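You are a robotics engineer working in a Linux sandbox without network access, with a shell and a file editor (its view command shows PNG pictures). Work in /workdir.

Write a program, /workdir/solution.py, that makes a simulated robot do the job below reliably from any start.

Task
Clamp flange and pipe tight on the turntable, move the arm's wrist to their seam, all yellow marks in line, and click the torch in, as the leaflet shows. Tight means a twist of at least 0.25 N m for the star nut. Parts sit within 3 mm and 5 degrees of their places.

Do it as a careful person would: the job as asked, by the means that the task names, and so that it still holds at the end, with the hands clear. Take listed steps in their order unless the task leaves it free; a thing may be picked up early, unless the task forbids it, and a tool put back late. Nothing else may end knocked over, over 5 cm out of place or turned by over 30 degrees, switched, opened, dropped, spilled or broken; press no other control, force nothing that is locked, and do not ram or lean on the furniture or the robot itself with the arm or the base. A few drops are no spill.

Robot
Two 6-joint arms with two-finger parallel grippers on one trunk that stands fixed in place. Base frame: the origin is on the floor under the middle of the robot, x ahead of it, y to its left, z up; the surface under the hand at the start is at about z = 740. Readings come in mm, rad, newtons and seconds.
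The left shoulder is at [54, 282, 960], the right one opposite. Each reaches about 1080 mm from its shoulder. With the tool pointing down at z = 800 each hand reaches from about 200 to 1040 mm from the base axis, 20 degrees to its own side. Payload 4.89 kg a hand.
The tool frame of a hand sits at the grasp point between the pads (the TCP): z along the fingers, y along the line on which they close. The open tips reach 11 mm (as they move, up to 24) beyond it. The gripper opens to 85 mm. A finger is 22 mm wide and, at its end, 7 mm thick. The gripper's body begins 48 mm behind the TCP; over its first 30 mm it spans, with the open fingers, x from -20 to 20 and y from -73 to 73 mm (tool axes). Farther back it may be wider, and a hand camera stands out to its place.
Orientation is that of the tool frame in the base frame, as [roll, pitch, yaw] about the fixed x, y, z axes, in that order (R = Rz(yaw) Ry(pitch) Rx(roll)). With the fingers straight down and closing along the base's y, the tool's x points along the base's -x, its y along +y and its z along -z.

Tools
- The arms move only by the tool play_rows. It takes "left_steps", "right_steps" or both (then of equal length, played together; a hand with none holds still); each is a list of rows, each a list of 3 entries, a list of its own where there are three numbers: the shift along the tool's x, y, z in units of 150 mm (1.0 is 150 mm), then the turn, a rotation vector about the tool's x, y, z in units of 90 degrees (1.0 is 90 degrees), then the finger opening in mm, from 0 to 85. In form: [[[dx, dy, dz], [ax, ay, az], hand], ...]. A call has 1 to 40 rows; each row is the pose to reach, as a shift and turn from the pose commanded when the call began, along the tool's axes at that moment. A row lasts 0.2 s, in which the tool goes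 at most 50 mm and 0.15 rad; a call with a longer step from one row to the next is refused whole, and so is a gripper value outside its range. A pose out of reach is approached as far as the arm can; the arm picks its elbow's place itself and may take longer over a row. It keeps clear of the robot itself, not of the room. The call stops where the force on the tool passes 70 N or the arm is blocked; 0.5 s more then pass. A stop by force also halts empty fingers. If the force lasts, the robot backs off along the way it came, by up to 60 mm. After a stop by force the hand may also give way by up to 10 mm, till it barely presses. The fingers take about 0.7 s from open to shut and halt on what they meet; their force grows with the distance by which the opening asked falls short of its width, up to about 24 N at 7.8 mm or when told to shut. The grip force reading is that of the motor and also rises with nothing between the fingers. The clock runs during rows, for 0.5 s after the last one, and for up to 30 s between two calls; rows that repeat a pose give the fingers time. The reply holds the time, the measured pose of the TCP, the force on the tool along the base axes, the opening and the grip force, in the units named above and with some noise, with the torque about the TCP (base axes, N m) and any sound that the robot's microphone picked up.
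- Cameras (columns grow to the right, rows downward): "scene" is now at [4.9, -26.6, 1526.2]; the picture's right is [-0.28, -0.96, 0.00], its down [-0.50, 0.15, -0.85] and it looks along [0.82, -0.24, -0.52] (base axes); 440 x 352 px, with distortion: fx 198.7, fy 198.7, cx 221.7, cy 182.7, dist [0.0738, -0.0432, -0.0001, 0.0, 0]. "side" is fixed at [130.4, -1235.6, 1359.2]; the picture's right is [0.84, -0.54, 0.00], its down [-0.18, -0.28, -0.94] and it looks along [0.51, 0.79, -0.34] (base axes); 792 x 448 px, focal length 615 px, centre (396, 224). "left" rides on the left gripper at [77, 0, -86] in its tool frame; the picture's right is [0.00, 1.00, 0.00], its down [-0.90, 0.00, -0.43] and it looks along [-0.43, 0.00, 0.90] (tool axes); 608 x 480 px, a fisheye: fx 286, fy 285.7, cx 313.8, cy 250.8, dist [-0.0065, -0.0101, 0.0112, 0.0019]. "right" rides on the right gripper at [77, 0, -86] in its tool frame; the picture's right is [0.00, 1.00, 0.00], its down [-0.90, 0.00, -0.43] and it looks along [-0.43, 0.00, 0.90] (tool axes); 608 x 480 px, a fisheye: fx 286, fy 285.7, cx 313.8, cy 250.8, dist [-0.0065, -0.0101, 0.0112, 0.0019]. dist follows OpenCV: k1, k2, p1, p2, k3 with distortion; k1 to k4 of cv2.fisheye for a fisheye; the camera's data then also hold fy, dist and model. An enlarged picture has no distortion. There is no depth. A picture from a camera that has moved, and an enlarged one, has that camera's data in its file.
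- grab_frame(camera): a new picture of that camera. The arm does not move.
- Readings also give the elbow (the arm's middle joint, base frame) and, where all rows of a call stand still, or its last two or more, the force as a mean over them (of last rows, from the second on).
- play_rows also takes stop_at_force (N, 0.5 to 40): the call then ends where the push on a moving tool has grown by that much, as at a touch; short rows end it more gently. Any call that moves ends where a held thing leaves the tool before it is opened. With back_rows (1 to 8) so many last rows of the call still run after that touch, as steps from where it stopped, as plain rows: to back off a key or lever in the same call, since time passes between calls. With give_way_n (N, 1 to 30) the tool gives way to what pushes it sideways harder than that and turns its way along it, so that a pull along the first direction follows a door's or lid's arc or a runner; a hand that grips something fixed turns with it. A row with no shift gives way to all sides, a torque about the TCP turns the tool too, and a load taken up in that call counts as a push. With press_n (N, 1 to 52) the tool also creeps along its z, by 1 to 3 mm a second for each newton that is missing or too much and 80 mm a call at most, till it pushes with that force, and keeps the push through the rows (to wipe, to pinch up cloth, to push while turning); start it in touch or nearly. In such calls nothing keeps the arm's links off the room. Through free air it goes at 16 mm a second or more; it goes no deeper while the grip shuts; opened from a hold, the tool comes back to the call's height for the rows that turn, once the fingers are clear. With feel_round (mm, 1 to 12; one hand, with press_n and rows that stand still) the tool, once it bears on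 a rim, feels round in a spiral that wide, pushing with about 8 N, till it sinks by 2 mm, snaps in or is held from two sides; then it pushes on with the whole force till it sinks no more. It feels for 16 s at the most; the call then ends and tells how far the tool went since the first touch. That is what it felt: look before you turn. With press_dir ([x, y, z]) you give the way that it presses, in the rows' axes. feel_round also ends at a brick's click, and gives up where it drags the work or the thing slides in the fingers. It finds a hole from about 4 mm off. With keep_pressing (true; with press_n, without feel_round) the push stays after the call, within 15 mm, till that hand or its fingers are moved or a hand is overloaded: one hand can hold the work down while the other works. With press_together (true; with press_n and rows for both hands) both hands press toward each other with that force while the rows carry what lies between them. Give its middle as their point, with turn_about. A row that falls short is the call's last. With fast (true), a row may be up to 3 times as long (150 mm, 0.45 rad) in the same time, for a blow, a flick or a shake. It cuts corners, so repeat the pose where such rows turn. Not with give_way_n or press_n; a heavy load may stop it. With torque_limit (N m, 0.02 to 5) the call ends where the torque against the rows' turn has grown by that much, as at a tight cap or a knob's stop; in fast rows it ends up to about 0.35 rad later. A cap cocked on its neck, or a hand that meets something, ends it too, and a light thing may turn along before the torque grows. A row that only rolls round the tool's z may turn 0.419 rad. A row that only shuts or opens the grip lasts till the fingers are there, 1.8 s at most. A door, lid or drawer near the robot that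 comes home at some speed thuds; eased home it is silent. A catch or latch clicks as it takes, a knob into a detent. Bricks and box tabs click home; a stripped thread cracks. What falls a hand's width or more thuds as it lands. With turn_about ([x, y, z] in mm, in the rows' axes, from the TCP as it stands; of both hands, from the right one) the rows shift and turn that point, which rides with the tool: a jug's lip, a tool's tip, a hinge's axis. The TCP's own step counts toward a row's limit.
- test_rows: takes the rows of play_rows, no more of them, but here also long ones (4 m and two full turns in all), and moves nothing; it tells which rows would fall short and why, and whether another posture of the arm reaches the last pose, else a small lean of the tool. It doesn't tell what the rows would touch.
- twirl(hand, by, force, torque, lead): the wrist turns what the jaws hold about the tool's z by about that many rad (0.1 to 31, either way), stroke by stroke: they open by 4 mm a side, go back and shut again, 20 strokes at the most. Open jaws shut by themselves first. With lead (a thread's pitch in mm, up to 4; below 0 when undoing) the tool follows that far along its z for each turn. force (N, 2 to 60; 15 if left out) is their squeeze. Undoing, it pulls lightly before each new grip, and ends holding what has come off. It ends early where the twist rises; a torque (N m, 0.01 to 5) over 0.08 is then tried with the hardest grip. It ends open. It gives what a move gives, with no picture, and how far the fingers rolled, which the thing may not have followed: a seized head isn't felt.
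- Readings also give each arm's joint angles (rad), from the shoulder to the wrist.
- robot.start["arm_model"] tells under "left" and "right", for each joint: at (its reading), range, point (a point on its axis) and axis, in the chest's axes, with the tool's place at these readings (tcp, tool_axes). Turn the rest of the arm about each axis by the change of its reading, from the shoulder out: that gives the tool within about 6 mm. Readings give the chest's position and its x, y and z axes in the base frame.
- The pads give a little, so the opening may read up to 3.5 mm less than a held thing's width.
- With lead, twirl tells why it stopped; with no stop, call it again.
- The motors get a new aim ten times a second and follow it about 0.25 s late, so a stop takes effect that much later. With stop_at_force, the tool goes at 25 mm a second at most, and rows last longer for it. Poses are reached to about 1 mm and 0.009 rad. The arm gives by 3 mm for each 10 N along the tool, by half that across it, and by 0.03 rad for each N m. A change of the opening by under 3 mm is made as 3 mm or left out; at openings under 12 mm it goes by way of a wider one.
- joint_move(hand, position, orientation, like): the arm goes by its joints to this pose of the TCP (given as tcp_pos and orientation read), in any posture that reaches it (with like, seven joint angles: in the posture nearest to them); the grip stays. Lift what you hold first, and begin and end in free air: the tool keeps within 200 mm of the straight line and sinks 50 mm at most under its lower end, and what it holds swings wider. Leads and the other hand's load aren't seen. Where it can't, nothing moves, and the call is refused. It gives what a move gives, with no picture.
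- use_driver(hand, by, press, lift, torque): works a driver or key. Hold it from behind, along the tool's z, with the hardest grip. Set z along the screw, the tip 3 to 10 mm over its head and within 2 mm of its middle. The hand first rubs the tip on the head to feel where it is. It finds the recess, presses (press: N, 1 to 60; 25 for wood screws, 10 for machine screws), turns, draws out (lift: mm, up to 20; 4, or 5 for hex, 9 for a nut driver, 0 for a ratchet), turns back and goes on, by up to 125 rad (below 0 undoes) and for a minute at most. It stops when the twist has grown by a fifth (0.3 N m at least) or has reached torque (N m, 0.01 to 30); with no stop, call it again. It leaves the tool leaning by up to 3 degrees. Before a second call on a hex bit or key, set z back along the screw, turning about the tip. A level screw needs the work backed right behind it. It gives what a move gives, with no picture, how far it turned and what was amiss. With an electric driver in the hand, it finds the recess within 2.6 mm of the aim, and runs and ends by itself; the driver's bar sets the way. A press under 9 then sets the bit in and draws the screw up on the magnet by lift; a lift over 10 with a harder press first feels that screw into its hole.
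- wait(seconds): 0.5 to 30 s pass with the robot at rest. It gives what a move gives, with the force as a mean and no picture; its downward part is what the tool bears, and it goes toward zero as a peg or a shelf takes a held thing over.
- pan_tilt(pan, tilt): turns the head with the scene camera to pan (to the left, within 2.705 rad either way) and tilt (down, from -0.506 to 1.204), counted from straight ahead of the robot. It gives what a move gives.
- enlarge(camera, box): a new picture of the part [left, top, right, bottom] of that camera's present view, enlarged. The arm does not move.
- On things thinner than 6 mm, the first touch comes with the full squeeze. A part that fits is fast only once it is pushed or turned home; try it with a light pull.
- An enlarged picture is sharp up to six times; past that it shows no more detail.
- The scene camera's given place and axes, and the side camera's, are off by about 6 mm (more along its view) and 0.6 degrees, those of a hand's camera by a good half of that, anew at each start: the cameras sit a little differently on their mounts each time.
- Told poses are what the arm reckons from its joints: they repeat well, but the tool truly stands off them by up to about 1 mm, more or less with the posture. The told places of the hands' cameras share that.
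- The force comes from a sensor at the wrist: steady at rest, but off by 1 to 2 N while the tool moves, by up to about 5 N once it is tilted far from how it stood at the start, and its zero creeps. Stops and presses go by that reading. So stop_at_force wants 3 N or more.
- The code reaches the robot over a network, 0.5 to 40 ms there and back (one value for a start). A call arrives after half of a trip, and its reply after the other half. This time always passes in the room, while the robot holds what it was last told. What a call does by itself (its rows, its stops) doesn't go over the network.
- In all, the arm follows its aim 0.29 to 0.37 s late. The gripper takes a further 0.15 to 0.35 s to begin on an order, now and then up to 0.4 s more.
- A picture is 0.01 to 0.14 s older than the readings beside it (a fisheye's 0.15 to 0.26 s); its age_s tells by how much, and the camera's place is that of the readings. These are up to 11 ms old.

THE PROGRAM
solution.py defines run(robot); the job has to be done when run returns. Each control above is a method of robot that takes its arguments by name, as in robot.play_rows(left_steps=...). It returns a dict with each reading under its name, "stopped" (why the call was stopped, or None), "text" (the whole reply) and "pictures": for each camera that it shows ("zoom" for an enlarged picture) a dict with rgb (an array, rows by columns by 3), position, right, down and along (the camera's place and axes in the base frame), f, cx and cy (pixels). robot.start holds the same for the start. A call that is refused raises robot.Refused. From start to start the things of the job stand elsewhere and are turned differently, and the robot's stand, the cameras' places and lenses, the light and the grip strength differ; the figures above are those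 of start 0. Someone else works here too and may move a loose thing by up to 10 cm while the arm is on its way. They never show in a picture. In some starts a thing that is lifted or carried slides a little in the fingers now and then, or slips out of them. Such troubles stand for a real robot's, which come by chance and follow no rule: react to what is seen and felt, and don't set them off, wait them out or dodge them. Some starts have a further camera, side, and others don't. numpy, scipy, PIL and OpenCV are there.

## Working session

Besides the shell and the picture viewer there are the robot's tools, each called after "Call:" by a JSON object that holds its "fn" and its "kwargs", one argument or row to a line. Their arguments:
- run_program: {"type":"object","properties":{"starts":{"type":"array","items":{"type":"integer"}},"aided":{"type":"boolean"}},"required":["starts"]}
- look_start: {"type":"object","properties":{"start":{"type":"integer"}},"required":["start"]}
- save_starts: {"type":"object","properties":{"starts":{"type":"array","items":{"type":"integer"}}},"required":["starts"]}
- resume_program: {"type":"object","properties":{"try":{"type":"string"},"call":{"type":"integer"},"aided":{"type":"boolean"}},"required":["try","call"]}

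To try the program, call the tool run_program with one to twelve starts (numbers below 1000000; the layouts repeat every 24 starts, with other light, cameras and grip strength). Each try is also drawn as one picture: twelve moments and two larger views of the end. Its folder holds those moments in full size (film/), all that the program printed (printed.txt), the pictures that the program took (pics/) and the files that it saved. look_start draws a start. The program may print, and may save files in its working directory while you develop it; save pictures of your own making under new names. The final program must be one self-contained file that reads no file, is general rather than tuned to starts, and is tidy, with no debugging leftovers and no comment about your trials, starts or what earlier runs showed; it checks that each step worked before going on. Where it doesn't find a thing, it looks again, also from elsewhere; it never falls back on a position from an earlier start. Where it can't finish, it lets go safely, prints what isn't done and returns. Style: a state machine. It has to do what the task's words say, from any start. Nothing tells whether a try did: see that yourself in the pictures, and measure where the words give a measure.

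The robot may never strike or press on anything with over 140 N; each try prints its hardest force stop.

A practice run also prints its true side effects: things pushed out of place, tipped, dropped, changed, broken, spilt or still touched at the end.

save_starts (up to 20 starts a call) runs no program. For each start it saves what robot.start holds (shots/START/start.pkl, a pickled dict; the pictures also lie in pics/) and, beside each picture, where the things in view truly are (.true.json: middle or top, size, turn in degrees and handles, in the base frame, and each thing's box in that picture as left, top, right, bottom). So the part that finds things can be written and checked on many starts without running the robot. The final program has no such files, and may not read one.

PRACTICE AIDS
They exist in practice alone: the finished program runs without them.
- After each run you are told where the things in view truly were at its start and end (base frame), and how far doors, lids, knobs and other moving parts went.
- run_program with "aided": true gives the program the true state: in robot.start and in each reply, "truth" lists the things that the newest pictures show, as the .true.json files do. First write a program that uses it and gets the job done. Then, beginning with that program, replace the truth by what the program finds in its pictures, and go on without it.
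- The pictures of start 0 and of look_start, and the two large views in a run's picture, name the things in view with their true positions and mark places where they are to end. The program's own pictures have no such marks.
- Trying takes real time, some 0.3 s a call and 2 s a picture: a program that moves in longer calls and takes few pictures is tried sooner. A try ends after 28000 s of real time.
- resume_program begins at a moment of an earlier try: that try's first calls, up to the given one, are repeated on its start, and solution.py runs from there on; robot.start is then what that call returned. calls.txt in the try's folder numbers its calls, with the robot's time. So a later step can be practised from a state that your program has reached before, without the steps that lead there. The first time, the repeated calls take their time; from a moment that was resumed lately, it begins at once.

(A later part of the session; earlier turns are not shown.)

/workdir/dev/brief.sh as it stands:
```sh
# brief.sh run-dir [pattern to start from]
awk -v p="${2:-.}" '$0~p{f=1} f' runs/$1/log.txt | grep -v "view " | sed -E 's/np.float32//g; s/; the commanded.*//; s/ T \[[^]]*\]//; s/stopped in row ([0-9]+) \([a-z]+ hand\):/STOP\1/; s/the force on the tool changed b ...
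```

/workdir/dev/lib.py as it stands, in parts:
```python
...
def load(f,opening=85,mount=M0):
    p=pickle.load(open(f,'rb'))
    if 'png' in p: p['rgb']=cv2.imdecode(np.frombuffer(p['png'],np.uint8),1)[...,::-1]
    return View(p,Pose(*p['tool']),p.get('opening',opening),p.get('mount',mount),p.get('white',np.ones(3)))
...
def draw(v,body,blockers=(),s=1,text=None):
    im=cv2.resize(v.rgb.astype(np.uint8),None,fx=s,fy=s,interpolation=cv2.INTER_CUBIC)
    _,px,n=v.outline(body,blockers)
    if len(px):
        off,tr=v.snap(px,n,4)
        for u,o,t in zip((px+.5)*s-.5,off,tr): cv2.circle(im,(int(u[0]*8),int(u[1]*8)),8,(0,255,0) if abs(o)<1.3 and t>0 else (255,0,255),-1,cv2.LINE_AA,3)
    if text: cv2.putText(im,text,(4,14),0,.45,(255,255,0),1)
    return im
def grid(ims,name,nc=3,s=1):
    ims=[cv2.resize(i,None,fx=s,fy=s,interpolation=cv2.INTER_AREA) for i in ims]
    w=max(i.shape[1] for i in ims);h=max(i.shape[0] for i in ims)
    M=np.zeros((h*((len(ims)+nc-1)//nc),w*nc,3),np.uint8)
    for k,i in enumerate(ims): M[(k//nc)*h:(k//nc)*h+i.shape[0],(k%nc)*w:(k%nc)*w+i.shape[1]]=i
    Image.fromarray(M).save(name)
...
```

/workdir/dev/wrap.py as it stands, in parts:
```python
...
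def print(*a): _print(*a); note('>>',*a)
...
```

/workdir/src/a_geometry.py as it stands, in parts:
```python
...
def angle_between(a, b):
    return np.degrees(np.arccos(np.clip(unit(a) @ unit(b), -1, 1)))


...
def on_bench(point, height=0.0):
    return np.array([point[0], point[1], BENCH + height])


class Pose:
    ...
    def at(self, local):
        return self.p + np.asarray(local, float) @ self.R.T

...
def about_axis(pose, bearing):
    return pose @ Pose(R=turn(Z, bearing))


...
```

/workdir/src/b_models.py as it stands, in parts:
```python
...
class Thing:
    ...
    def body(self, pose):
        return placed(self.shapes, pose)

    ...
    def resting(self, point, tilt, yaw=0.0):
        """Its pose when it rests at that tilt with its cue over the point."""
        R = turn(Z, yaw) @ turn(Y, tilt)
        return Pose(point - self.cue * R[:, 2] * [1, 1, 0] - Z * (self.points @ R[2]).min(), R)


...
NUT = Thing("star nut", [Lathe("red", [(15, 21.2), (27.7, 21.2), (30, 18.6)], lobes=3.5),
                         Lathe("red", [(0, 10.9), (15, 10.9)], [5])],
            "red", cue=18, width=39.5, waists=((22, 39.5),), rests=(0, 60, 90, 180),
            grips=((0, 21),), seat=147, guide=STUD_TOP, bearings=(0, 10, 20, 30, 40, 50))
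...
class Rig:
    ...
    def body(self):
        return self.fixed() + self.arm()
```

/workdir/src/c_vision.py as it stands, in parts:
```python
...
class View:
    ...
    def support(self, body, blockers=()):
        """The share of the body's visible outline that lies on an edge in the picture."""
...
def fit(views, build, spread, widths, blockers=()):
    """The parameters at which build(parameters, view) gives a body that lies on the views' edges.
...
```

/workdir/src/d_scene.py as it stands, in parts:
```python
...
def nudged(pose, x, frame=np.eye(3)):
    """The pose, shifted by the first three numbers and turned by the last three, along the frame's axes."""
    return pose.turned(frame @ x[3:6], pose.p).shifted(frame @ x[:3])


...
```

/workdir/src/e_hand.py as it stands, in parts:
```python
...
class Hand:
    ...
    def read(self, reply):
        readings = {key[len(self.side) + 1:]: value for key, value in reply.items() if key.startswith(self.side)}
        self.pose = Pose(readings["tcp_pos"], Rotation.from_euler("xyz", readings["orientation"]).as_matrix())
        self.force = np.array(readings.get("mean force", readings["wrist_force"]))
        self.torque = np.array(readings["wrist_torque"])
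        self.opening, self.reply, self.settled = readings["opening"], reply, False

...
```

```bash
cd /workdir && cat src/e_hand.py src/f_planning.py
```

```text
# ---------------------------------------------------------------------------- moving a hand

DOWN = np.diag([-1.0, 1, -1])
UPPER_ARM_LENGTH, FOREARM_LENGTH, LINK_RADIUS = 425.0, 392.2, 55.0
WRIST_BACK, WRIST_AHEAD, WRIST_ASIDE = 242.0, 99.7, 133.5
MOST_STRETCH, MOST_ROLL = 814.0, 168.0


class Mishap(Exception):
    """A step has not gone as planned."""


@dataclass
class Load:
    thing: Thing
    pose: Pose              # in the tool's frame
    width: float


class Hand:
    """One arm: its readings, its kinematics, its camera and its plain moves."""

    def __init__(self, robot, side):
        self.robot, self.side = robot, side
        self.inward = 1 if side == "right" else -1
        self.shoulder = np.add(robot.start["chest position"], robot.start["arm_model"][side]["point"][0])
        self.lens = robot.start["pictures"][side]
        self.mount, self.white = np.zeros(6), np.ones(3)
        self.grip, self.load = 85, None
        self.read(robot.start)
        self.aim = self.pose

    def read(self, reply):
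        readings = {key[len(self.side) + 1:]: value for key, value in reply.items() if key.startswith(self.side)}
        self.pose = Pose(readings["tcp_pos"], Rotation.from_euler("xyz", readings["orientation"]).as_matrix())
        self.force = np.array(readings.get("mean force", readings["wrist_force"]))
        self.torque = np.array(readings["wrist_torque"])
        self.opening, self.reply, self.settled = readings["opening"], reply, False

    def heard(self, sound):
        return any("heard" in line and sound in line for line in self.reply["text"].splitlines())

    # kinematics

    def wrist(self, p, z):
        """The wrist's centre from the shoulder, the normal of the arm's plane and the fifth joint's axis."""
        centre = p - WRIST_BACK * z - self.shoulder
        azimuth = np.arctan2(centre[1], centre[0]) - np.arcsin(
            self.inward * min(WRIST_ASIDE / length(centre[:2]), 1))
        normal = np.array([-np.sin(azimuth), np.cos(azimuth), 0])
        return centre, normal, unit(cross(z, normal))

    def roll(self, pose):
        axis = self.wrist(pose.p, pose.z)[2]
        return np.degrees(np.arctan2(axis @ pose.y, -axis @ pose.x))

    def rolled(self, p, z, roll=0.0):
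        """The tool's pose with the last joint at that angle; at 0 the camera is on the shoulder's side."""
        x = turn(z, roll) @ -self.wrist(p, z)[2]
        return Pose(p, np.array([x, cross(z, x), z]).T)

    def leaning(self, p, lean, roll=0.0):
        """A pose with the fingers down and leaning away from the shoulder by that angle."""
        away = unit((p - self.shoulder) * [1, 1, 0])
        return self.rolled(p, turn(cross(away, Z), lean) @ -Z, roll)

    def links(self, pose):
        """Points along the forearm and the wrist, or None if the arm can't take that pose."""
        centre, normal, axis = self.wrist(pose.p, pose.z)
        bend = centre - WRIST_AHEAD * axis
        end = bend - self.inward * WRIST_ASIDE * normal
        stretch = length(end)
        if not 280 < stretch < MOST_STRETCH or abs(pose.z @ normal) > 0.88 or abs(self.roll(pose)) > MOST_ROLL:
            return None
        cosine = (UPPER_ARM_LENGTH ** 2 + stretch ** 2 - FOREARM_LENGTH ** 2) / (2 * UPPER_ARM_LENGTH * stretch)
        elbow = turn(normal, -np.degrees(np.arccos(cosine))) @ unit(end) * UPPER_ARM_LENGTH
        return self.shoulder + np.vstack([np.linspace(elbow, end, 12), np.linspace(end, bend, 4),
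                                          np.linspace(bend, centre, 4)])

    def eased(self, pose, about):
        """The pose, leaned about that point by the few degrees that it takes to come within reach."""
        side = unit(cross(pose.p - self.shoulder, Z))
        poses = (pose.turned(lean * side, about) for lean in np.arange(0, 3.6, 0.5))
        return next((leaned for leaned in poses if self.links(leaned) is not None), pose)

    def between(self, a, b, step, turn_step=7.0):
        """Poses from a to b on a straight line, with the last joint staying within its range."""
        rolls, tilt = (self.roll(a), self.roll(b)), swing(a.z, b.z)
        count = 1 + int(max(length(b.p - a.p) / step, angle_of(a.R.T @ b.R) / turn_step))
        while True:
            poses = [self.rolled(a.p + t * (b.p - a.p), spin(t * tilt) @ a.z, np.interp(t, (0, 1), rolls))
                     for t in np.linspace(0, 1, count + 1)]
            if all(angle_of(p.R.T @ q.R) < turn_step + 1 for p, q in zip(poses, poses[1:])) or count > 200:
                return poses[1:]
            count += 2

    # moves

    def move(self, *goals, step=40, rest=0, grip=None, **options):
        """Goes through the goals in rows of that length, and rests for some rows. True if it was stopped."""
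        poses = []
        for a, b in zip((self.aim, *goals), goals):
            poses += poses[-1:] + self.between(a, b, step)
        self.grip = self.grip if grip is None else grip
        return self.follow(poses + [goals[-1]] * rest, **options)

    def follow(self, poses, **options):
        """Plays one row for each pose. True if it was stopped."""
        while poses:
            near = list(itertools.takewhile(lambda p: angle_of(self.aim.R.T @ p.R) < 160, poses[:40]))
            poses = poses[len(near):]
            if self.play(near, **options):
                return True
        return False

    def play(self, poses, **options):
        steps = [self.aim.inverse() @ pose for pose in poses]
        rows = [[(s.p / 150).tolist(), (Rotation.from_matrix(s.R).as_rotvec(degrees=True) / 90).tolist(),
                 float(self.grip)] for s in steps]
        self.read(self.robot.play_rows(**{self.side + "_steps": rows}, **options))
        stopped = bool(self.reply["stopped"])
        astray = length(self.pose.p - poses[-1].p) > 2.5 and length(self.force) < 8
        self.aim = self.pose if stopped or astray or "press_n" in options else poses[-1]
        self.mind_load()
        return stopped

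    def mind_load(self):
        if self.load and self.opening < self.load.width - 10:
            name, self.load = self.load.thing.name, None
            raise Mishap(f"the {name} slipped out")

    def travel(self, *goals, **options):
        """A move through free air."""
        if self.move(*goals, **options) or length(self.pose.p - goals[-1].p) > 6:
            raise Mishap(f"the {self.side} hand didn't get through: {self.reply['stopped']}")

    def set_fingers(self, opening):
        self.load = None
        self.move(self.aim, grip=opening)

    def settle(self):
        """Lets the arm come to rest, as the pictures are older than the readings."""
        if not self.settled:
            self.read(self.robot.wait(seconds=0.5))
            self.settled = True
            self.mind_load()

    # pictures

    def look(self):
        self.settle()
        picture = self.robot.grab_frame(camera=self.side)["pictures"][self.side]
        return View(picture, self.pose, self.opening, self.mount, self.white)

    def look_at(self, point, radius):
        """An enlarged picture of what lies within that radius of the point."""
        self.settle()
        seen = (self.pose @ CAMERA).local(point)
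        size = np.array(self.lens["rgb"].shape[1::-1])
        half = np.clip(self.lens["f"] * radius / length(seen), 51, 200)
        middle = np.clip(project(self.lens, seen[None])[0], half, size - half)
        box = [int(v) for v in (*(middle - half), *(middle + half))]
        picture = self.robot.enlarge(camera=self.side, box=box)["pictures"]["zoom"]
        return View(picture, self.pose, self.opening, self.mount, self.white)


# ---------------------------------------------------------------------------- planning

HOVER = 60.0            # how far above a grasp the hand stops to look
PAD_DEPTH = 14.0        # how far the finger tips go past the middle of what they grip
ABOVE_STUD = 18.0
TORCH_OUT = 130.0       # how far out of its seat the torch is lined up


@dataclass
class Grasp:
    hand: Hand
    pose: Pose              # of the tool
    load: Load
    opening: int            # of the fingers on their way in and out


def gripping(frame, slant, along, width, depth=PAD_DEPTH):
    """The tool's pose for a grip across the frame's z axis, slanted against it about the frame's y."""
    R = frame.R @ turn(Y, -slant) @ DOWN
    return Pose(frame.at(along * Z) + (depth - tip_reach(width)) * R[:, 2], R)


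def tilt_of(thing, pose):
    """The one of its rests in which the thing is."""
    return min(thing.rests, key=lambda tilt: abs(tilt - angle_between(pose.z, Z)))


def way_out(thing):
    """How far out of its seat the thing is clear of what it slides onto or into."""
    return TORCH_OUT if thing is TORCH else STUD_TOP + ABOVE_STUD - thing.seat


class Planner:
    """Chooses grasps, places and routes that the arms reach and that keep clear of the scene."""

    def __init__(self, scene, right, left):
        self.scene, self.right, self.left = scene, right, left

    def obstacles(self, without=None):
        return self.scene.visible(without) + placed([BENCH_TOP, *BENCH_BACK], self.scene.rig.base)

    @staticmethod
    def room(hand, pose, opening, obstacles, load=None):
        """How far the arm stays from the obstacles at that pose; minus infinity if it can't take it."""
        links = hand.links(pose)
        if links is None:
            return -np.inf
        room = min(clearance(pose.at(hand_cloud(round(opening))), obstacles),
                   clearance(links, obstacles, LINK_RADIUS + 30) - LINK_RADIUS)
        return min(room, clearance((pose @ load.pose).at(load.thing.points), obstacles)) if load else room

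    def room_from_above(self, hand, pose, opening, without):
        """The least room on the way straight up from the pose into the open, floors aside."""
        obstacles = [item for item in self.obstacles(without) if item[0] not in FLOORS]
        least = np.inf
        for rise in np.arange(0, 240, 30):
            room = self.room(hand, pose.shifted(rise * Z), opening, obstacles)
            least = min(least, room)
            if room < 0 or room > 22 and rise >= HOVER:
                break
        return least

    def above_floors(self, pose, openings):
        """Whether the finger tips stay clear of the bench and what is flat on it, at all these openings."""
        tips = np.vstack([cloud(placed(fingers(round(opening))[1::3], pose)) for opening in openings])
        return clearance(tips, [item for item in self.obstacles() if item[0] in FLOORS], 3) > 1.7

    # routes

    @staticmethod
    def exits(hand, pose):
        """The pose, and poses above it: drawn back or leaned, if that is needed to be within reach."""
        back, roll = unit((hand.shoulder - pose.p) * [1, 1, 0]), np.clip(hand.roll(pose), 1 - MOST_ROLL, MOST_ROLL - 1)
        poses = [pose]
        for height in (h for h in (110, 170, 240, 300, 360, 420) if BENCH + h > pose.p[2]):
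            for shift, lean in ((0, 3), (10, 0)):
                ways = (hand.rolled(on_bench(pose.p + k * shift * back, height), turn(cross(Z, back), k * lean) @ pose.z, roll)
                        for k in range(20))
                way = next((way for way in ways if hand.links(way.shifted(6 * Z)) is not None), None)
                if way and not np.array_equal(way.p, poses[-1].p):
                    poses.append(way)
        return poses

    def route(self, hand, goal):
        """The poses by which the hand gets to the goal."""
        start, obstacles = hand.aim, self.obstacles()

        def room(pose):
            return self.room(hand, pose, max(hand.opening, hand.grip), obstacles, hand.load)

        def free(pose, margin):
            """Close to or straight above an end of the route, what room that end has will do."""
            for end, end_room in ends:
                if length(pose.p - end.p) < 45 or length((pose.p - end.p)[:2]) < 25:
                    margin = min(margin, end_room - 1, max(end_room / 2, 3))
            return room(pose) >= margin

        @functools.lru_cache(maxsize=None)
        def passable(a, b, margin):
            return all(free(pose, margin) for pose in hand.between(a, b, 15))

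        ends, routes = [(start, room(start)), (goal, room(goal))], []
        for up, down in itertools.product(self.exits(hand, start), self.exits(hand, goal)):
            middle = hand.rolled((up.p + down.p) / 2, unit(up.z + down.z), (hand.roll(up) + hand.roll(down)) / 2)
            front = middle.shifted((self.scene.rig.base.p[0] - 320 - middle.p[0]) * X)
            routes += [list(dict.fromkeys(way)) for way in ([start, up, down, goal], [start, up, front, down, goal])]
        routes.sort(key=lambda way: sum(30 + length(b.p - a.p) for a, b in zip(way, way[1:])))
        for margin, way in itertools.product((22, 12, 6), routes):
            legs = list(zip(way, way[1:]))
            if all(passable(a, b, margin) for a, b in legs[:1] + legs[::-1]):
                return way[1:] or [goal]
        raise Mishap(f"there is no free way for the {hand.side} hand")

    # grasps

    def grasps(self, hand, thing, pose, grips):
        """The grasps by which the hand can take the thing where it is, the easiest first.

        Each of the grips is a slant, a place along the thing's axis and the thing's width there.
        """
        bearings = [(bearing, 0) for bearing in range(0, 360, 15)]
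        if tilt_of(thing, pose) % 180:
            level = unit(cross(Z, pose.z))
            pose = Pose(pose.p, np.array([cross(level, pose.z), level, pose.z]).T)
            bearings = [(side + lean, 6 * abs(lean)) for side in (0, 180) for lean in (0, 8, -8, 16, -16)]
        options = []
        for (rank, grip), (bearing, penalty) in itertools.product(enumerate(grips), bearings):
            frame = about_axis(pose, bearing)
            tool = gripping(frame, *grip)
            if tool.z[2] < -0.4 and hand.links(tool) is not None:
                cost = 25 * rank + penalty + 0.2 * abs(hand.roll(tool)) + 0.1 * angle_of(hand.aim.R.T @ tool.R)
                options.append((cost, frame, grip))
        options.sort(key=lambda option: option[0])
        for spare, margin, least_depth in ((22, 14, 8), (22, 7, 6), (14, 4, 3)):
            for _, frame, (slant, along, width) in options:
                opening, most_depth = min(round(width + spare), 85), PAD_DEPTH
                if abs(slant) < 70 and thing is not TORCH:
                    rise = along - 2 - 11 * abs(np.sin(np.radians(slant)))
                    most_depth = min(PAD_DEPTH, rise / np.cos(np.radians(slant)))
                tools = (gripping(frame, slant, along, width, d) for d in np.arange(most_depth, least_depth - 0.1, -1))
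                tool = next((tool for tool in tools if self.above_floors(tool, (width, opening))), None)
                if tool and self.room_from_above(hand, tool, opening, thing) > margin:
                    yield Grasp(hand, tool, Load(thing, tool.inverse() @ frame, width), opening)

    def final_grasp(self, thing, pose):
        """A grasp in which the right hand can fit the thing, or None."""
        if tilt_of(thing, pose) != thing.rests[0]:
            return None
        grasps = self.grasps(self.right, thing, pose, [(*grip, thing.width) for grip in thing.grips])
        return next((grasp for grasp in itertools.islice(grasps, 30) if self.delivery(grasp.load)), None)

    def transfer(self, thing):
        """A grasp, and a place to set the thing down at, that bring it closer to being fitted."""
        pose = self.scene.loose[thing]
        now = tilt_of(thing, pose)
        for tilt in (tilt for tilt in thing.rests if tilt <= now):
            if now == 0:
                grips = [*thing.grips, *((slant, thing.grips[0][1]) for slant in (0, 25, 38))]
                grips = [(*grip, thing.width) for grip in grips]
            else:
                slants = sorted(range(0, 181, 15), key=lambda slant: max(abs(slant - now), abs(slant - tilt)))
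                grips = [(sign * slant, *waist) for waist in thing.waists for slant in slants[:7] for sign in (1, -1)]
            for hand in (self.right, self.left):
                for grasp in itertools.islice(self.grasps(hand, thing, pose, grips), 6):
                    if place := self.placement(hand, grasp.load, tilt, pose.p):
                        return grasp, place
        raise Mishap(f"neither hand can take the {thing.name} where it is")

    def placement(self, hand, load, tilt, near):
        """The tool's pose at which the load rests at that tilt on a free spot of the bench, or None."""
        thing, base = load.thing, self.scene.rig.base
        obstacles = [item for item in self.obstacles(thing) if item[0] is not BENCH_TOP]
        spots = [base.at([x, y, 0]) for x in range(-280, 0, 35) for y in range(-330, 560, 35)]
        spots = [spot for spot in spots if 500 < length((spot - self.right.shoulder)[:2]) < 880]
        spots.sort(key=lambda spot: length(spot - near))
        for margin, spot in itertools.product((42, 25), spots):
            if clearance(spot[None] + 10 * Z, obstacles, 200) < margin + thing.width / 2:
                continue
            options = []
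            for yaw, bearing in itertools.product(range(0, 360, 30), range(0, 360, 8) if tilt % 180 else (0,)):
                pose = thing.resting(spot, tilt, yaw)
                pose = about_axis(pose.shifted((spot - pose.at(thing.middle)) * [1, 1, 0]), bearing)
                tool = pose @ load.pose.inverse()
                if tool.z[2] < -0.35 and abs(tool.y[2]) < 0.1 and hand.links(tool) is not None:
                    options.append((abs(hand.roll(tool)), pose, tool))
            opening = min(load.width + 18, 85)
            for _, pose, tool in sorted(options, key=lambda option: option[0]):
                if (self.rests_freely(thing, pose, obstacles, margin)
                        and self.above_floors(tool.shifted(2 * Z), (load.width, opening))
                        and self.room_from_above(hand, tool, opening, thing) > 12
                        and (tilt != thing.rests[0] or self.final_grasp(thing, pose))):
                    return tool
        return None

    def rests_freely(self, thing, pose, obstacles, margin):
        points = pose.at(thing.points)
        inside = BENCH_TOP.low[:2] + 35 < self.scene.rig.base.local(points)[:, :2]
        return inside.all() and clearance(points, obstacles, margin) >= margin

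    # fitting

    def withdrawn(self, seated, load, distance):
        """The tool's pose at which the load is that far out of its seat."""
        tool = seated.shifted(distance * self.scene.seat(load.thing).z)
        return self.right.eased(tool, (tool @ load.pose).p) if load.thing is NUT else tool

    def delivery(self, load):
        """The tool's pose at which the load is seated, and how far short of it the hand has to stop."""
        thing, hand = load.thing, self.right
        seat, out = self.scene.seat(thing), way_out(thing)
        near = [TURNTABLE, SOCKET] + [shape for part in self.scene.fitted for shape in part.shapes]
        obstacles = [item for item in self.obstacles(thing) if item[0] not in near]
        tools = [about_axis(seat, bearing) @ load.pose.inverse() for bearing in range(0, 360, 10)]
        if thing is TORCH:
            tools.sort(key=lambda tool: angle_between(tool.z, self.scene.rig.base.R @ [0.75, -0.3, -0.6]))
        else:
            tools.sort(key=lambda tool: abs(hand.roll(tool)))
        stud_top = self.scene.rig.stud.at(ring(5, STUD_TOP, 8)[0])
        for tool in tools[:20]:
            poses = [self.withdrawn(tool, load, k * out) for k in (1, 0, 0.3, 0.6)]
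            poses += [tool.shifted(-HOVER * tool.z)] * (thing is TORCH)
            if tool.z[2] < -0.25 and all(
                    self.room(hand, pose, min(load.width + 16, 85), obstacles) > 8 for pose in poses):
                blocked = (rise for rise in np.arange(out, -0.5, -1) if clearance(
                    stud_top, placed(fingers(round(load.width)), tool.shifted(rise * seat.z))) < 2.5)
                short = next(blocked, -1) + 1
                if thing is TORCH or short < max(thing.guide - thing.seat - 8, 1):
                    return tool, short
        return None

    def knob_path(self, joint):
        """The tool's pose as a function of the joint's angle, for a grasp that suits the whole turn."""
        rig, hand = self.scene.rig, self.right
        angles = np.linspace(rig.angles[joint.index], joint.goal, 7)
        rigs = [rig.bent(joint, angle) for angle in angles]
        others = rig.fixed() + self.scene.stack() + self.scene.clutter()
        options = []
        for slant, bearing in itertools.product(range(-120, 121, 10), range(0, 360, 15)):
            grip = gripping(Pose(R=turn(Z, bearing)), slant, joint.grip, joint.width)
            tools = [bent.knobs[joint.index] @ grip for bent in rigs[::3]]
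            if all(tool.z[2] < -0.55 for tool in tools):
                cost = sum(angle_between(tool.z, -Z) + 0.1 * abs(hand.roll(tool)) for tool in tools)
                options.append((cost, grip))
        options.sort(key=lambda option: option[0])
        for margin, (_, grip) in itertools.product((14, 9, 5), options):
            tools = [bent.knobs[joint.index] @ grip for bent in rigs]
            poses = list(zip(rigs, tools)) + [(rigs[k], tools[k].shifted(-HOVER * tools[k].z)) for k in (0, -1)]
            rolls = [hand.roll(tool) for tool in tools]
            if np.abs(np.diff(rolls)).max() < 90 and all(
                    self.room(hand, tool, joint.width + 22,
                              others + [item for item in self.scene.arm(bent) if item[0] not in (joint.knob, HANDLE_STEM)]) > margin
                    and hand.links(tool.shifted(6 * unit(tool.p - hand.shoulder))) is not None for bent, tool in poses):
                return lambda angle: rig.bent(joint, angle).knobs[joint.index] @ grip
        raise Mishap(f"the {joint.name}'s knob is out of reach")

    def press_pose(self):
        """The tool's pose at which the shut fingers bear on the top of the torch's collar.

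        That spot is right above the wrist's axis, so a push straight down turns no joint.
        """
        socket, hand = self.scene.rig.socket, self.right
        ahead = unit(-socket.z * [1, 1, 0])
        edge = socket.p + COLLAR_TOP @ np.array([ahead, Z])
        obstacles = [item for item in self.obstacles(TORCH) if item[0] is not SOCKET]
        for side in (-1, 1):
            R = np.array([side * ahead, side * cross(ahead, Z), -Z]).T
            tool = Pose(edge + 11 * ahead + tip_reach(0) * Z + 3.5 * R[:, 1], R)
            if all(self.room(hand, tool.shifted(rise * Z), 0, obstacles) > 6 for rise in (0, 30)):
                return tool
        raise Mishap("the torch's collar is out of reach")
```

```bash
cd /workdir && cat dev/lib.py && cat dev/wrap.py && ls runs/018_start17 | tr '\n' ' ' && cat dev/t34.py
```

```text
import sys,glob,pickle,json,os
from PIL import Image
exec(''.join(open(f).read() for f in sorted(glob.glob('/workdir/src/[a-z]_*.py'))))
note=print
np.set_printoptions(precision=2,suppress=True,linewidth=200)
M0=np.array([-1.77,-.41,.45,.12,.048,-.03])
def load(f,opening=85,mount=M0):
    p=pickle.load(open(f,'rb'))
    if 'png' in p: p['rgb']=cv2.imdecode(np.frombuffer(p['png'],np.uint8),1)[...,::-1]
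    return View(p,Pose(*p['tool']),p.get('opening',opening),p.get('mount',mount),p.get('white',np.ones(3)))
def start_view(s,side):
    st=pickle.load(open(f'/workdir/shots/{s}/start.pkl','rb'))
    return View(st['pictures'][side],Pose(st[side+'_tcp_pos'],Rotation.from_euler('xyz',st[side+'_orientation']).as_matrix()),85,np.zeros(6),np.ones(3))
def truth(s):
    th={}
    for f in glob.glob(f'/workdir/shots/{s}/pics/*.true.json'):
        for t in json.load(open(f))['things']: th[t['name']]=t
    return th
def draw(v,body,blockers=(),s=1,text=None):
    im=cv2.resize(v.rgb.astype(np.uint8),None,fx=s,fy=s,interpolation=cv2.INTER_CUBIC)
    _,px,n=v.outline(body,blockers)
    if len(px):
        off,tr=v.snap(px,n,4)
        for u,o,t in zip((px+.5)*s-.5,off,tr): cv2.circle(im,(int(u[0]*8),int(u[1]*8)),8,(0,255,0) if abs(o)<1.3 and t>0 else (255,0,255),-1,cv2.LINE_AA,3)
    if text: cv2.putText(im,text,(4,14),0,.45,(255,255,0),1)
    return im
def grid(ims,name,nc=3,s=1):
    ims=[cv2.resize(i,None,fx=s,fy=s,interpolation=cv2.INTER_AREA) for i in ims]
    w=max(i.shape[1] for i in ims);h=max(i.shape[0] for i in ims)
    M=np.zeros((h*((len(ims)+nc-1)//nc),w*nc,3),np.uint8)
    for k,i in enumerate(ims): M[(k//nc)*h:(k//nc)*h+i.shape[0],(k%nc)*w:(k%nc)*w+i.shape[1]]=i
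    Image.fromarray(M).save(name)
def ortho(v,o,u,w,ur,vr,sc=5,step=10):
    o,u,w=map(lambda a:np.array(a,float),(o,u,w))
    U,V=np.meshgrid(np.arange(ur[0],ur[1],1/sc),np.arange(vr[1],vr[0],-1/sc)); P=o+U[...,None]*u+V[...,None]*w
    uv=v.pixels(P.reshape(-1,3)).reshape(*U.shape,2).astype(np.float32)
    im=cv2.remap(v.rgb.astype(np.uint8),uv[...,0],uv[...,1],cv2.INTER_CUBIC); ov=im.copy()
    A=np.arange(np.ceil(ur[0]/step)*step,ur[1],step); B=np.arange(np.ceil(vr[0]/step)*step,vr[1],step)
    for a in A: x=int(round((a-ur[0])*sc)); cv2.line(ov,(x,0),(x,im.shape[0]),(255,0,255),1)
    for a in B: y=int(round((vr[1]-a)*sc)); cv2.line(ov,(0,y),(im.shape[1],y),(255,0,255),1)
    im=cv2.addWeighted(im,.7,ov,.3,0)
    for a in A: cv2.putText(im,'%d'%a,(int(round((a-ur[0])*sc))+1,10),0,.33,(0,255,255),1)
    for a in B: cv2.putText(im,'%d'%a,(0,int(round((vr[1]-a)*sc))-2),0,.33,(0,255,255),1)
    return im
def shape_fit(views,model,P,free,widths=(10,6,4,3,3),verbose=True):
    """slow generic fit where shapes may change: model(P,view)->body"""
    from scipy.optimize import least_squares
    P=dict(P)
    for w in widths:
        obs=[]
        for v in views:
            b=model(P,v); _,px,n=v.outline(b); off,tr=v.snap(px,n,w); obs.append((px+off[:,None]*n,n,tr,px))
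        x0=np.array([P[k] for k in free],float); J=[];g=[];T=[]
        for v,(q,n,tr,px) in zip(views,obs):
            cols=[]
            for k in free:
                Q=dict(P); Q[k]+=.01; b=model(Q,v)
                pts=np.vstack([pose.at(s.edges(pose.local(v.camera.p))[0]) for s,pose in b]); u=v.pixels(pts)
                from scipy.spatial import cKDTree
                d,i=cKDTree(u).query(px); cols.append(np.where(d<.3,((u[i]-px)*n).sum(1)/.01,0))
            J.append(np.array(cols).T); g.append(((q-px)*n).sum(1)); T.append(tr)
        J,g,T=np.vstack(J),np.concatenate(g),np.concatenate(T); ch=np.zeros(len(free))
        for s in np.geomspace(w,max(w/6,.5),6):
            W=J.T*(T**2/(1+((g-J@ch)/s)**2)); ch=np.linalg.solve(W@J+np.eye(len(free))*.5,W@g)
        P.update(zip(free,x0+ch))
    if verbose: print({k:round(float(P[k]),2) for k in free},[round(v.support(model(P,v)),2) for v in views])
    return P
NAMES={'copper mandrel':MANDREL,'steel flange':FLANGE,'pipe stub':PIPE,'brass clamp washer':WASHER,'star nut':NUT,'teaching torch':TORCH}
def true_pose(t):
    if t['name']=='teaching torch':
        R=turn(Z,t['yaw']+90)@turn(Y,90); return Pose(np.array(t['centre'])+R[:,2]*19.5,R)
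    return Pose(on_bench(t['centre']),turn(Z,t['yaw']))
def true_rig(th): return Rig(Pose(on_bench(th['upper arm']['pivot'])),[90,45,0])
def state(f):
    """a pickled Job of a run"""
    w=open('/workdir/dev/wrap.py').read(); g=globals()
    if '_load' not in g: exec('import io\n'+w[w.index('def _shared'):w.index('def note')]+'\nclass _Robot: pass',g)
    return _load(open(f,'rb').read(),None)
def views_in(run,statename,what):
    """(job, view numbers) for each such state of a run"""
    import re; out=[]; cur=None
    for l in open(f'runs/{run}/log.txt'):
        if l.startswith('=='):
            cur=None
            if l.split()[1]==statename and what in l: cur=[]; out.append((f'runs/{run}/s{int(l.split()[-1]):03d}_{statename}.pkl',cur))
        elif 'view ' in l and cur is not None: cur.append(int(l.split()[1]))
    return out
# ---- development wrapper: logging, saving of pictures and of the job's state
import pickle, time, io, base64, traceback
np.set_printoptions(precision=1,suppress=True,linewidth=200)
COUNT=[0]; CALLS=[0]; RESUME=None; STOP=None
_LOG=open('log.txt','w',buffering=1); _print=print
def _shared():
    d={k:v for k,v in globals().items() if isinstance(v,(Thing,Joint,Lathe,Block))}
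    for k,v in list(d.items()):
        if isinstance(v,Thing): d.update({f'{k}.{i}':s for i,s in enumerate(v.shapes)})
    return d
class _P(pickle.Pickler):
    def persistent_id(s,o):
        if isinstance(o,_Robot): return 'robot'
        if isinstance(o,type) and o.__name__ in ('Job','Hand','Scene','Planner','Pose','Rig','Load','Grasp'): return 'class.'+o.__name__
        if isinstance(o,np.ndarray) and o.ndim==3 and o.shape[0]>100: return 'rgb'
        return s.ids.get(id(o))
def _dump(job):
    b=io.BytesIO(); p=_P(b); p.ids={id(v):k for k,v in _shared().items()}; p.dump(job); return b.getvalue()
def _load(data,robot):
    u=type('U',(pickle.Unpickler,),{'persistent_load':lambda s,k: robot if k=='robot' else np.zeros((480,608,3),np.uint8) if k=='rgb' else globals()[k[6:]] if k.startswith('class.') else _shared()[k]})(io.BytesIO(data))
    return u.load()
def note(*a):
    if a[0]=='==':
        job=a[3].__self__; a=(*a[:3],f'call {CALLS[0]}')
        if job.scene: open(f's{CALLS[0]:03d}_{a[1]}.pkl','wb').write(_dump(job))
        if STOP and STOP(job,a[1]): raise SystemExit
    _print(*a,file=_LOG)
def print(*a): _print(*a); note('>>',*a)
class _Robot:
    def __init__(s,r): s._r=r; s.start=r.start; s.Refused=r.Refused
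    def __getattr__(s,k):
        def f(**kw):
            r=getattr(s._r,k)(**kw); CALLS[0]+=1; return r
        return f
def _log(h,tag):
    r=h.reply; extra=[l for l in r['text'].split('\n') if not l.startswith(('left','right_','right joints','right mean','chest','head','time_s','stops so far'))]
    note(f"{CALLS[0]:3d} {r['time_s']:6.1f} {h.side[0]}",h.pose.p-Z*740,'z',np.round(h.pose.z,2).tolist(),'q6 %.0f'%h.roll(h.pose),'F',h.force,'T',np.round(h.torque,2).tolist(),'op',h.opening,' '.join(extra)[:300])
_read=Hand.read
def _r(self,reply):
    _read(self,reply); _log(self,'')
Hand.read=_r
def _saver(f):
    def g(self,*a,**k):
        v=f(self,*a,**k); COUNT[0]=CALLS[0]
        p=dict(v.lens,tool=(v.tool.p,v.tool.R),opening=self.opening,mount=self.mount,white=self.white,side=self.side)
        ok,buf=cv2.imencode('.png',p.pop('rgb')[...,::-1]); p['png']=buf.tobytes()
        pickle.dump(p,open(f'v{COUNT[0]:03d}.pkl','wb')); note(f'       view {COUNT[0]} {f.__name__} {self.side}')
        return v
    return g
Hand.look=_saver(Hand.look); Hand.look_at=_saver(Hand.look_at)
def run(robot):
    robot=_Robot(robot)
    try:
        if RESUME:
            CALLS[0]=RESUME[0]; job=_load(base64.b64decode(RESUME[2]),robot); job.survey=getattr(job,RESUME[1])
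        else: job=Job(robot)
        job.run()
        _print('end: attempts',{k and k.name:v for k,v in job.attempts.items() if v>1})
    except SystemExit: _print('stopped')
    except Exception: note(traceback.format_exc()); raise
calls.txt film film.png log.txt pics printed.txt s033_take_stock.pkl s042_approach.pkl s042_next_step.pkl s046_pick.pkl s049_thread.pkl s056_check_seat.pkl s058_approach.pkl s058_next_step.pkl s062_pick.pkl s064_recover.pkl s066_find.pkl s066_next_step.pkl s070_approach.pkl s074_pick.pkl s077_recover.pkl s079_find.pkl s079_next_step.pkl s084_approach.pkl s089_pick.pkl s092_thread.pkl s099_check_seat.pkl s101_approach.pkl s101_next_step.pkl s105_pick.pkl s108_thread.pkl s115_check_seat.pkl s117_approach.pkl s117_next_step.pkl s121_pick.pkl s124_thread.pkl s131_check_seat.pkl s133_approach.pkl s133_next_step.pkl s138_pick.pkl s141_set_down.pkl s146_approach.pkl s146_next_step.pkl s151_pick.pkl s154_thread.pkl s155_recover.pkl s157_check_seat.pkl s160_find.pkl s160_next_step.pkl s181_check_seat.pkl s184_find.pkl s184_next_step.pkl s205_check_seat.pkl s208_find.pkl s208_next_step.pkl s228_check_seat.pkl s232_finish.pkl s232_next_step.pkl solution.py v004.pkl v005.pkl v008.pkl v009.pkl v012.pkl v013.pkl v016.pkl v017.pkl v021.pkl v024.pkl v025.pkl v028.pkl v029.pkl v032.pkl v033.pkl v037.pkl v038.pkl v039.pkl v040.pkl v041.pkl v042.pkl v045.pkl v052.pkl v058.pkl v061.pkl v069.pkl v070.pkl v073.pkl v083.pkl v084.pkl v088.pkl v095.pkl v101.pkl v104.pkl v111.pkl v117.pkl v120.pkl v127.pkl v133.pkl v137.pkl v150.pkl v160.pkl v163.pkl v164.pkl v168.pkl v169.pkl v173.pkl v174.pkl v177.pkl v178.pkl v181.pkl v184.pkl v188.pkl v189.pkl v193.pkl v194.pkl v197.pkl v198.pkl v201.pkl v204.pkl v205.pkl v208.pkl v211.pkl v212.pkl v215.pkl v216.pkl v219.pkl v222.pkl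 v223.pkl v227.pkl v228.pkl v232.pkl exec(open('/workdir/dev/lib.py').read())
ims=[]
for run,n,p in (('017_start0',62,(664.9,-3)),('017_start0',68,(664,-3)),('017_start0',82,(665.1,-1.6)),('017_start12',23,(659.9,-266.4)),('017_start12',70,(659.9,-266.4)),('017_start12',25,None)):
    v=load(f'runs/{run}/v{n:03d}.pkl')
    P=Pose(on_bench(p)) if p else Pose([728.4,-800.7,756.3],spin(swing(Z,[.3,1,0])))
    print(v.support(PIPE.body(P)),v.colouring(PIPE.body(P),np.zeros((1,3))))
    ims.append(draw(v,PIPE.body(P),text=run+' '+str(n)))
grid(ims,'my/t34.png',3,s=.8)
```

```bash
cd /workdir && cat > dev/t35.py <<'E'
exec(open('/workdir/dev/lib.py').read())
ims=[load(f'runs/018_start17/v{n:03d}.pkl').rgb.astype(np.uint8) for n in (164,169,174,178,216,212)]
grid(ims,'my/t35.png',3,s=.8)
E
python dev/t35.py; cat runs/018_start17/printed.txt | tail -30
```

```text
Not done: star nut, wrist, forearm, upper arm, torch
end: attempts {'flange': 5, 'star nut': 16}
```

View /workdir/my/t35.png

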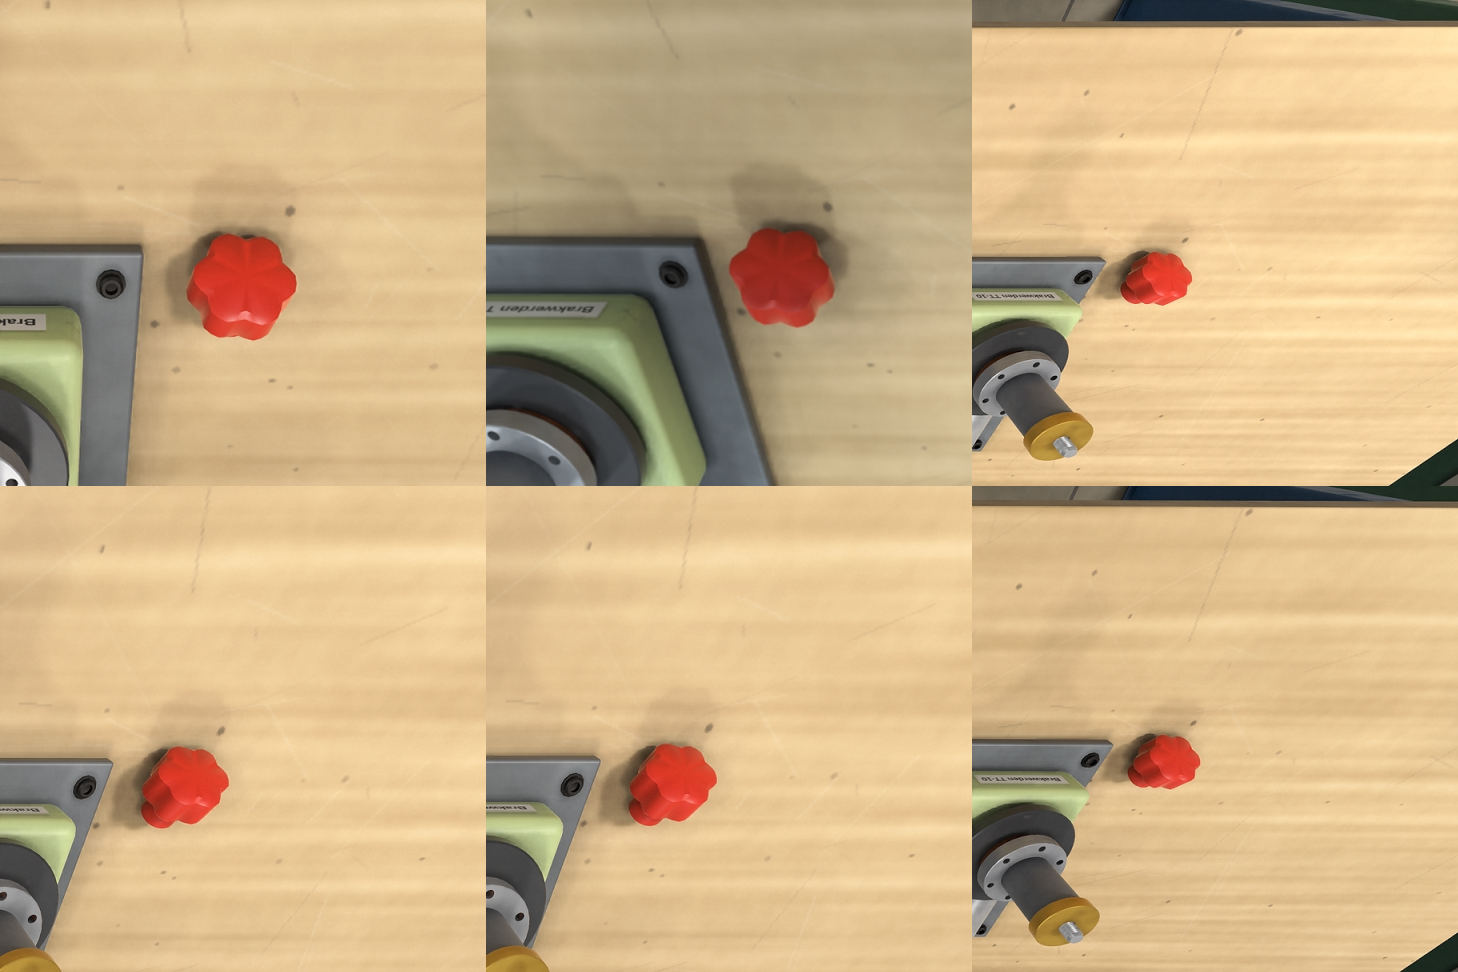

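```bash
cd /workdir && cat > dev/t35.py <<'E'
exec(open('/workdir/dev/lib.py').read())
vs=[load(f'runs/018_start17/v{n:03d}.pkl') for n in (164,169,174,178,216,212)]
res=[]
for tilt in (0,15,30,45):
  for yaw in (range(0,360,45) if tilt else [0]):
    for b in (0,20,40):
        P=about_axis(NUT.resting(on_bench([764,-17]),tilt,yaw),b)
        x=fit(vs[:4],lambda x,_:NUT.body(nudged(P,x)),[4,4,3,10,10,10],(16,10,6,4,3))
        Q=nudged(P,x); res.append((np.mean([v.support(NUT.body(Q)) for v in vs]),Q))
res.sort(key=lambda r:-r[0])
for s,Q in res[:6]: print(round(s,2),Q.p,Q.z,angle_between(Q.z,Z),Q.at(NUT.middle),Q.at(NUT.points)[:,2].min())
Q=res[0][1]
grid([draw(v,NUT.body(Q))[100:450,100:450] for v in vs],'my/t35.png',3,s=1.3)
E
python dev/t35.py
```

```text
0.37 [776.15 -15.69 748.11] [-0.79 -0.01  0.62] 51.73649221924285 [764.37 -15.86 757.4 ] 739.560888517387
0.37 [776.2  -15.75 748.22] [-0.79 -0.    0.62] 51.99458097529678 [764.38 -15.79 757.45] 739.6464538531172
0.31 [769.86  -8.38 743.36] [-0.47 -0.37  0.8 ] 36.74269563859625 [762.81 -13.93 755.38] 736.9034771062668
0.31 [769.85  -8.77 742.72] [-0.46 -0.35  0.82] 35.37671047500822 [762.9  -13.98 754.95] 736.4495992375108
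0.3 [765.43 -16.72 741.53] [-0.32  0.06  0.95] 18.80308865376423 [760.68 -15.8  755.73] 738.0251110434045
0.3 [769.33  -8.5  742.6 ] [-0.44 -0.34  0.83] 33.451447100034294 [762.77 -13.54 755.12] 736.5971753211865
```

View /workdir/my/t35.png

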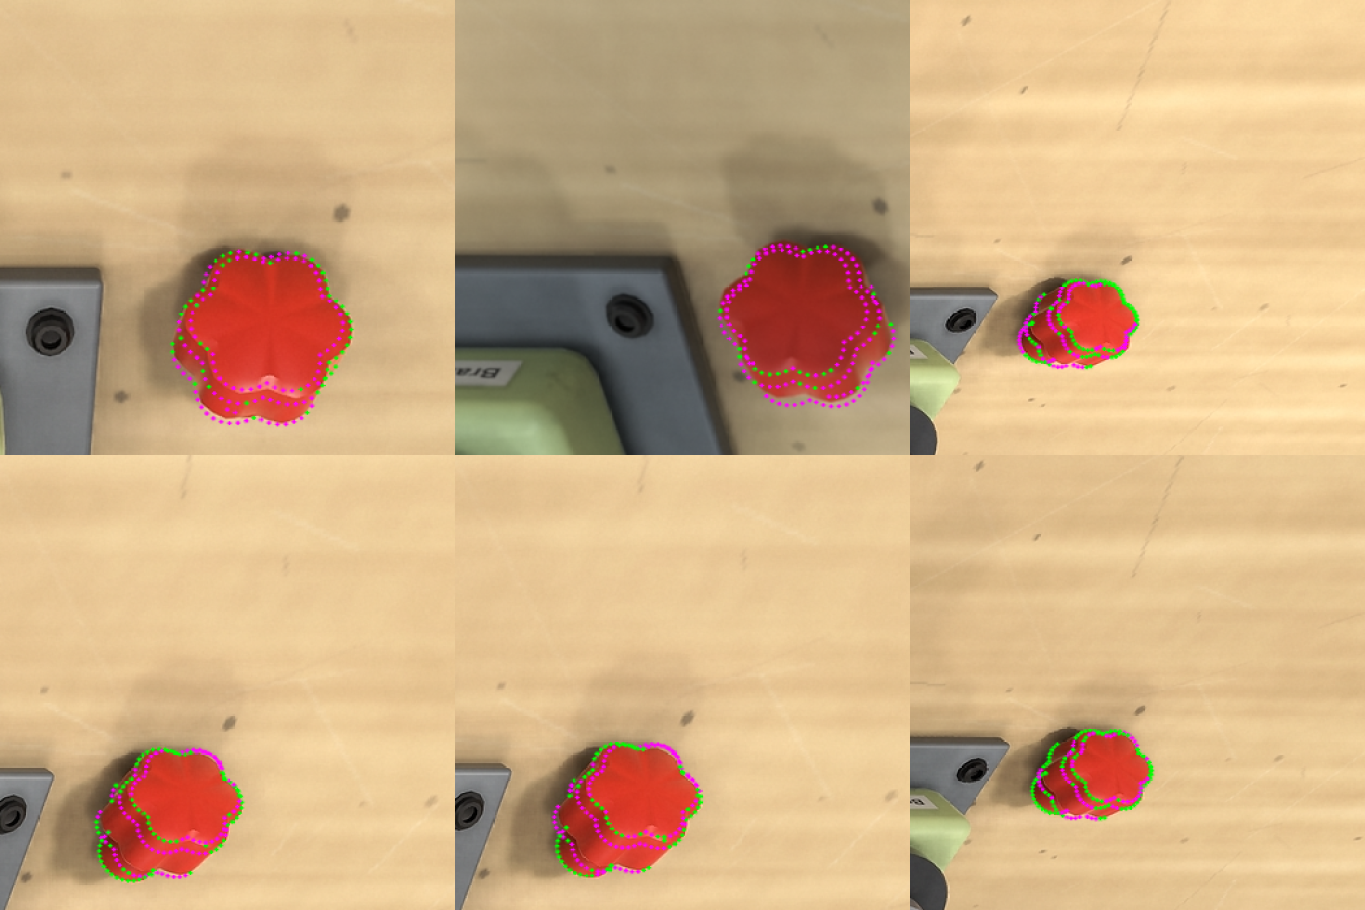

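```bash
cd /workdir && grep -h -B3 "!! mishap" runs/01[678]_*/log.txt | grep -c slipped; for d in runs/01[5678]_*; do grep -B1 "!! mishap" $d/log.txt | grep -v '^--' | sed -E "s/ T \[[^]]*\]//; s/; the commanded.*//; s/ z \[[^]]*\]//" | cut -c1-150 | sed "s|^|$(basename $d) |"; done
```

```text
12
016_start13  33   42.9 r [749.1  74.4 173.2] q6 -2 F [ 0.6  0.6 -1.9] op 0.0 stopped in row 5 (right hand): the held thing left the tool
016_start13 !! mishap the mandrel slipped out
016_start8  64   92.9 r [921.5 169.9 101.1] q6 -3 F [ 1.8 -0.1 -0.5] op 0.0 stopped in row 4 (right hand): the held thing left the tool
016_start8 !! mishap the pipe slipped out
016_start8 195  511.5 r [ 831.  -423.4   91.4] q6 84 F [ 1.  -1.2 -0.5] op 0.0 stopped in row 7 (right hand): the held thing left the tool
016_start8 !! mishap the torch slipped out
017_start11 149  417.4 r [ 827.5 -666.3   87.5] q6 -46 F [ 0.1 -0.2  0.2] op 0.0 stopped in row 4 (right hand): the held thing left the tool
017_start11 !! mishap the torch slipped out
017_start11 171  456.1 r [ 807.  -392.7  260. ] q6 28 F [ 0.8 -2.4  1.3] op 0.0 heard: thud stopped in row 22 (right hand): the held thing left the tool
017_start11 !! mishap the torch slipped out
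017_start15  33   45.2 r [739.2  96.5  97.3] q6 -2 F [1.2 1.2 0.4] op 0.0 stopped in row 7 (right hand): the held thing left the tool
017_start15 !! mishap the mandrel slipped out
017_start15 identify pipe [np.float32(0.59), np.float32(1.1)] [ 933.4 -102.   757.4] [ 0.1  1.  -0.1]
017_start15 !! mishap neither hand can take the pipe where it is
017_start15 == approach pipe call 137
017_start15 !! mishap neither hand can take the pipe where it is
017_start15 == approach pipe call 139
017_start15 !! mishap neither hand can take the pipe where it is
017_start15 == approach pipe call 141
017_start15 !! mishap neither hand can take the pipe where it is
017_start15 == approach pipe call 143
017_start15 !! mishap neither hand can take the pipe where it is
017_start16  65   96.6 r [773.2 -47.2 179.5] q6 -1 F [-0.7 -0.4  0.6] op 0.0 heard: thud stopped in row 6 (right hand): the held thing left the tool
017_start16 !! mishap the pipe slipped out
017_start16  97  154.9 r [938.8  64.3  87.5] q6 35 F [-0.6 -1.8  1.6] op 0.0 stopped in row 4 (right hand): the held thing left the tool
017_start16 !! mishap the washer slipped out
018_start15 122  194.6 r [691.6 175.1  27. ] q6 5 F [0.6 0.3 0.3] op 0.0 
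018_start15 !! mishap the fingers didn't close on the washer
018_start17  64   87.9 r [813.1 168.6  26.2] q6 -0 F [-1.4 -0.2  1.8] op 0.0 
018_start17 !! mishap the fingers didn't close on the flange
018_start17  77  117.1 r [868.1 127.   84.2] q6 -4 F [-1.2 -0.6 -0.5] op 46.4 stopped in row 4 (right hand): the held thing left the tool
018_start17 !! mishap the flange slipped out
018_start17 155  263.7 r [805.7 -60.3 186.1] q6 5 F [ 0.1  0.  -0.3] op 0.0 heard: thud stopped in row 6 (right hand): the held thing left the tool
018_start17 !! mishap the star nut slipped out
018_start27 167  450.6 r [ 856.7 -598.1  167.9] q6 100 F [ 1.2  1.2 -0.6] op 0.0 heard: thud stopped in row 5 (right hand): the held thing left the tool
018_start27 !! mishap the torch slipped out
018_start32 233  558.5 r [ 770.6 -376.7  186.2] q6 56 F [-0.1 -0.6  0.2] op 38.1 
018_start32 !! mishap the right hand didn't get through: None
018_start39  94  136.3 l [975.8 152.5 103.8] q6 -8 F [-0.4 -0.8 -0.2] op 0.0 stopped in row 4 (left hand): the held thing left the tool
018_start39 !! mishap the pipe slipped out
```

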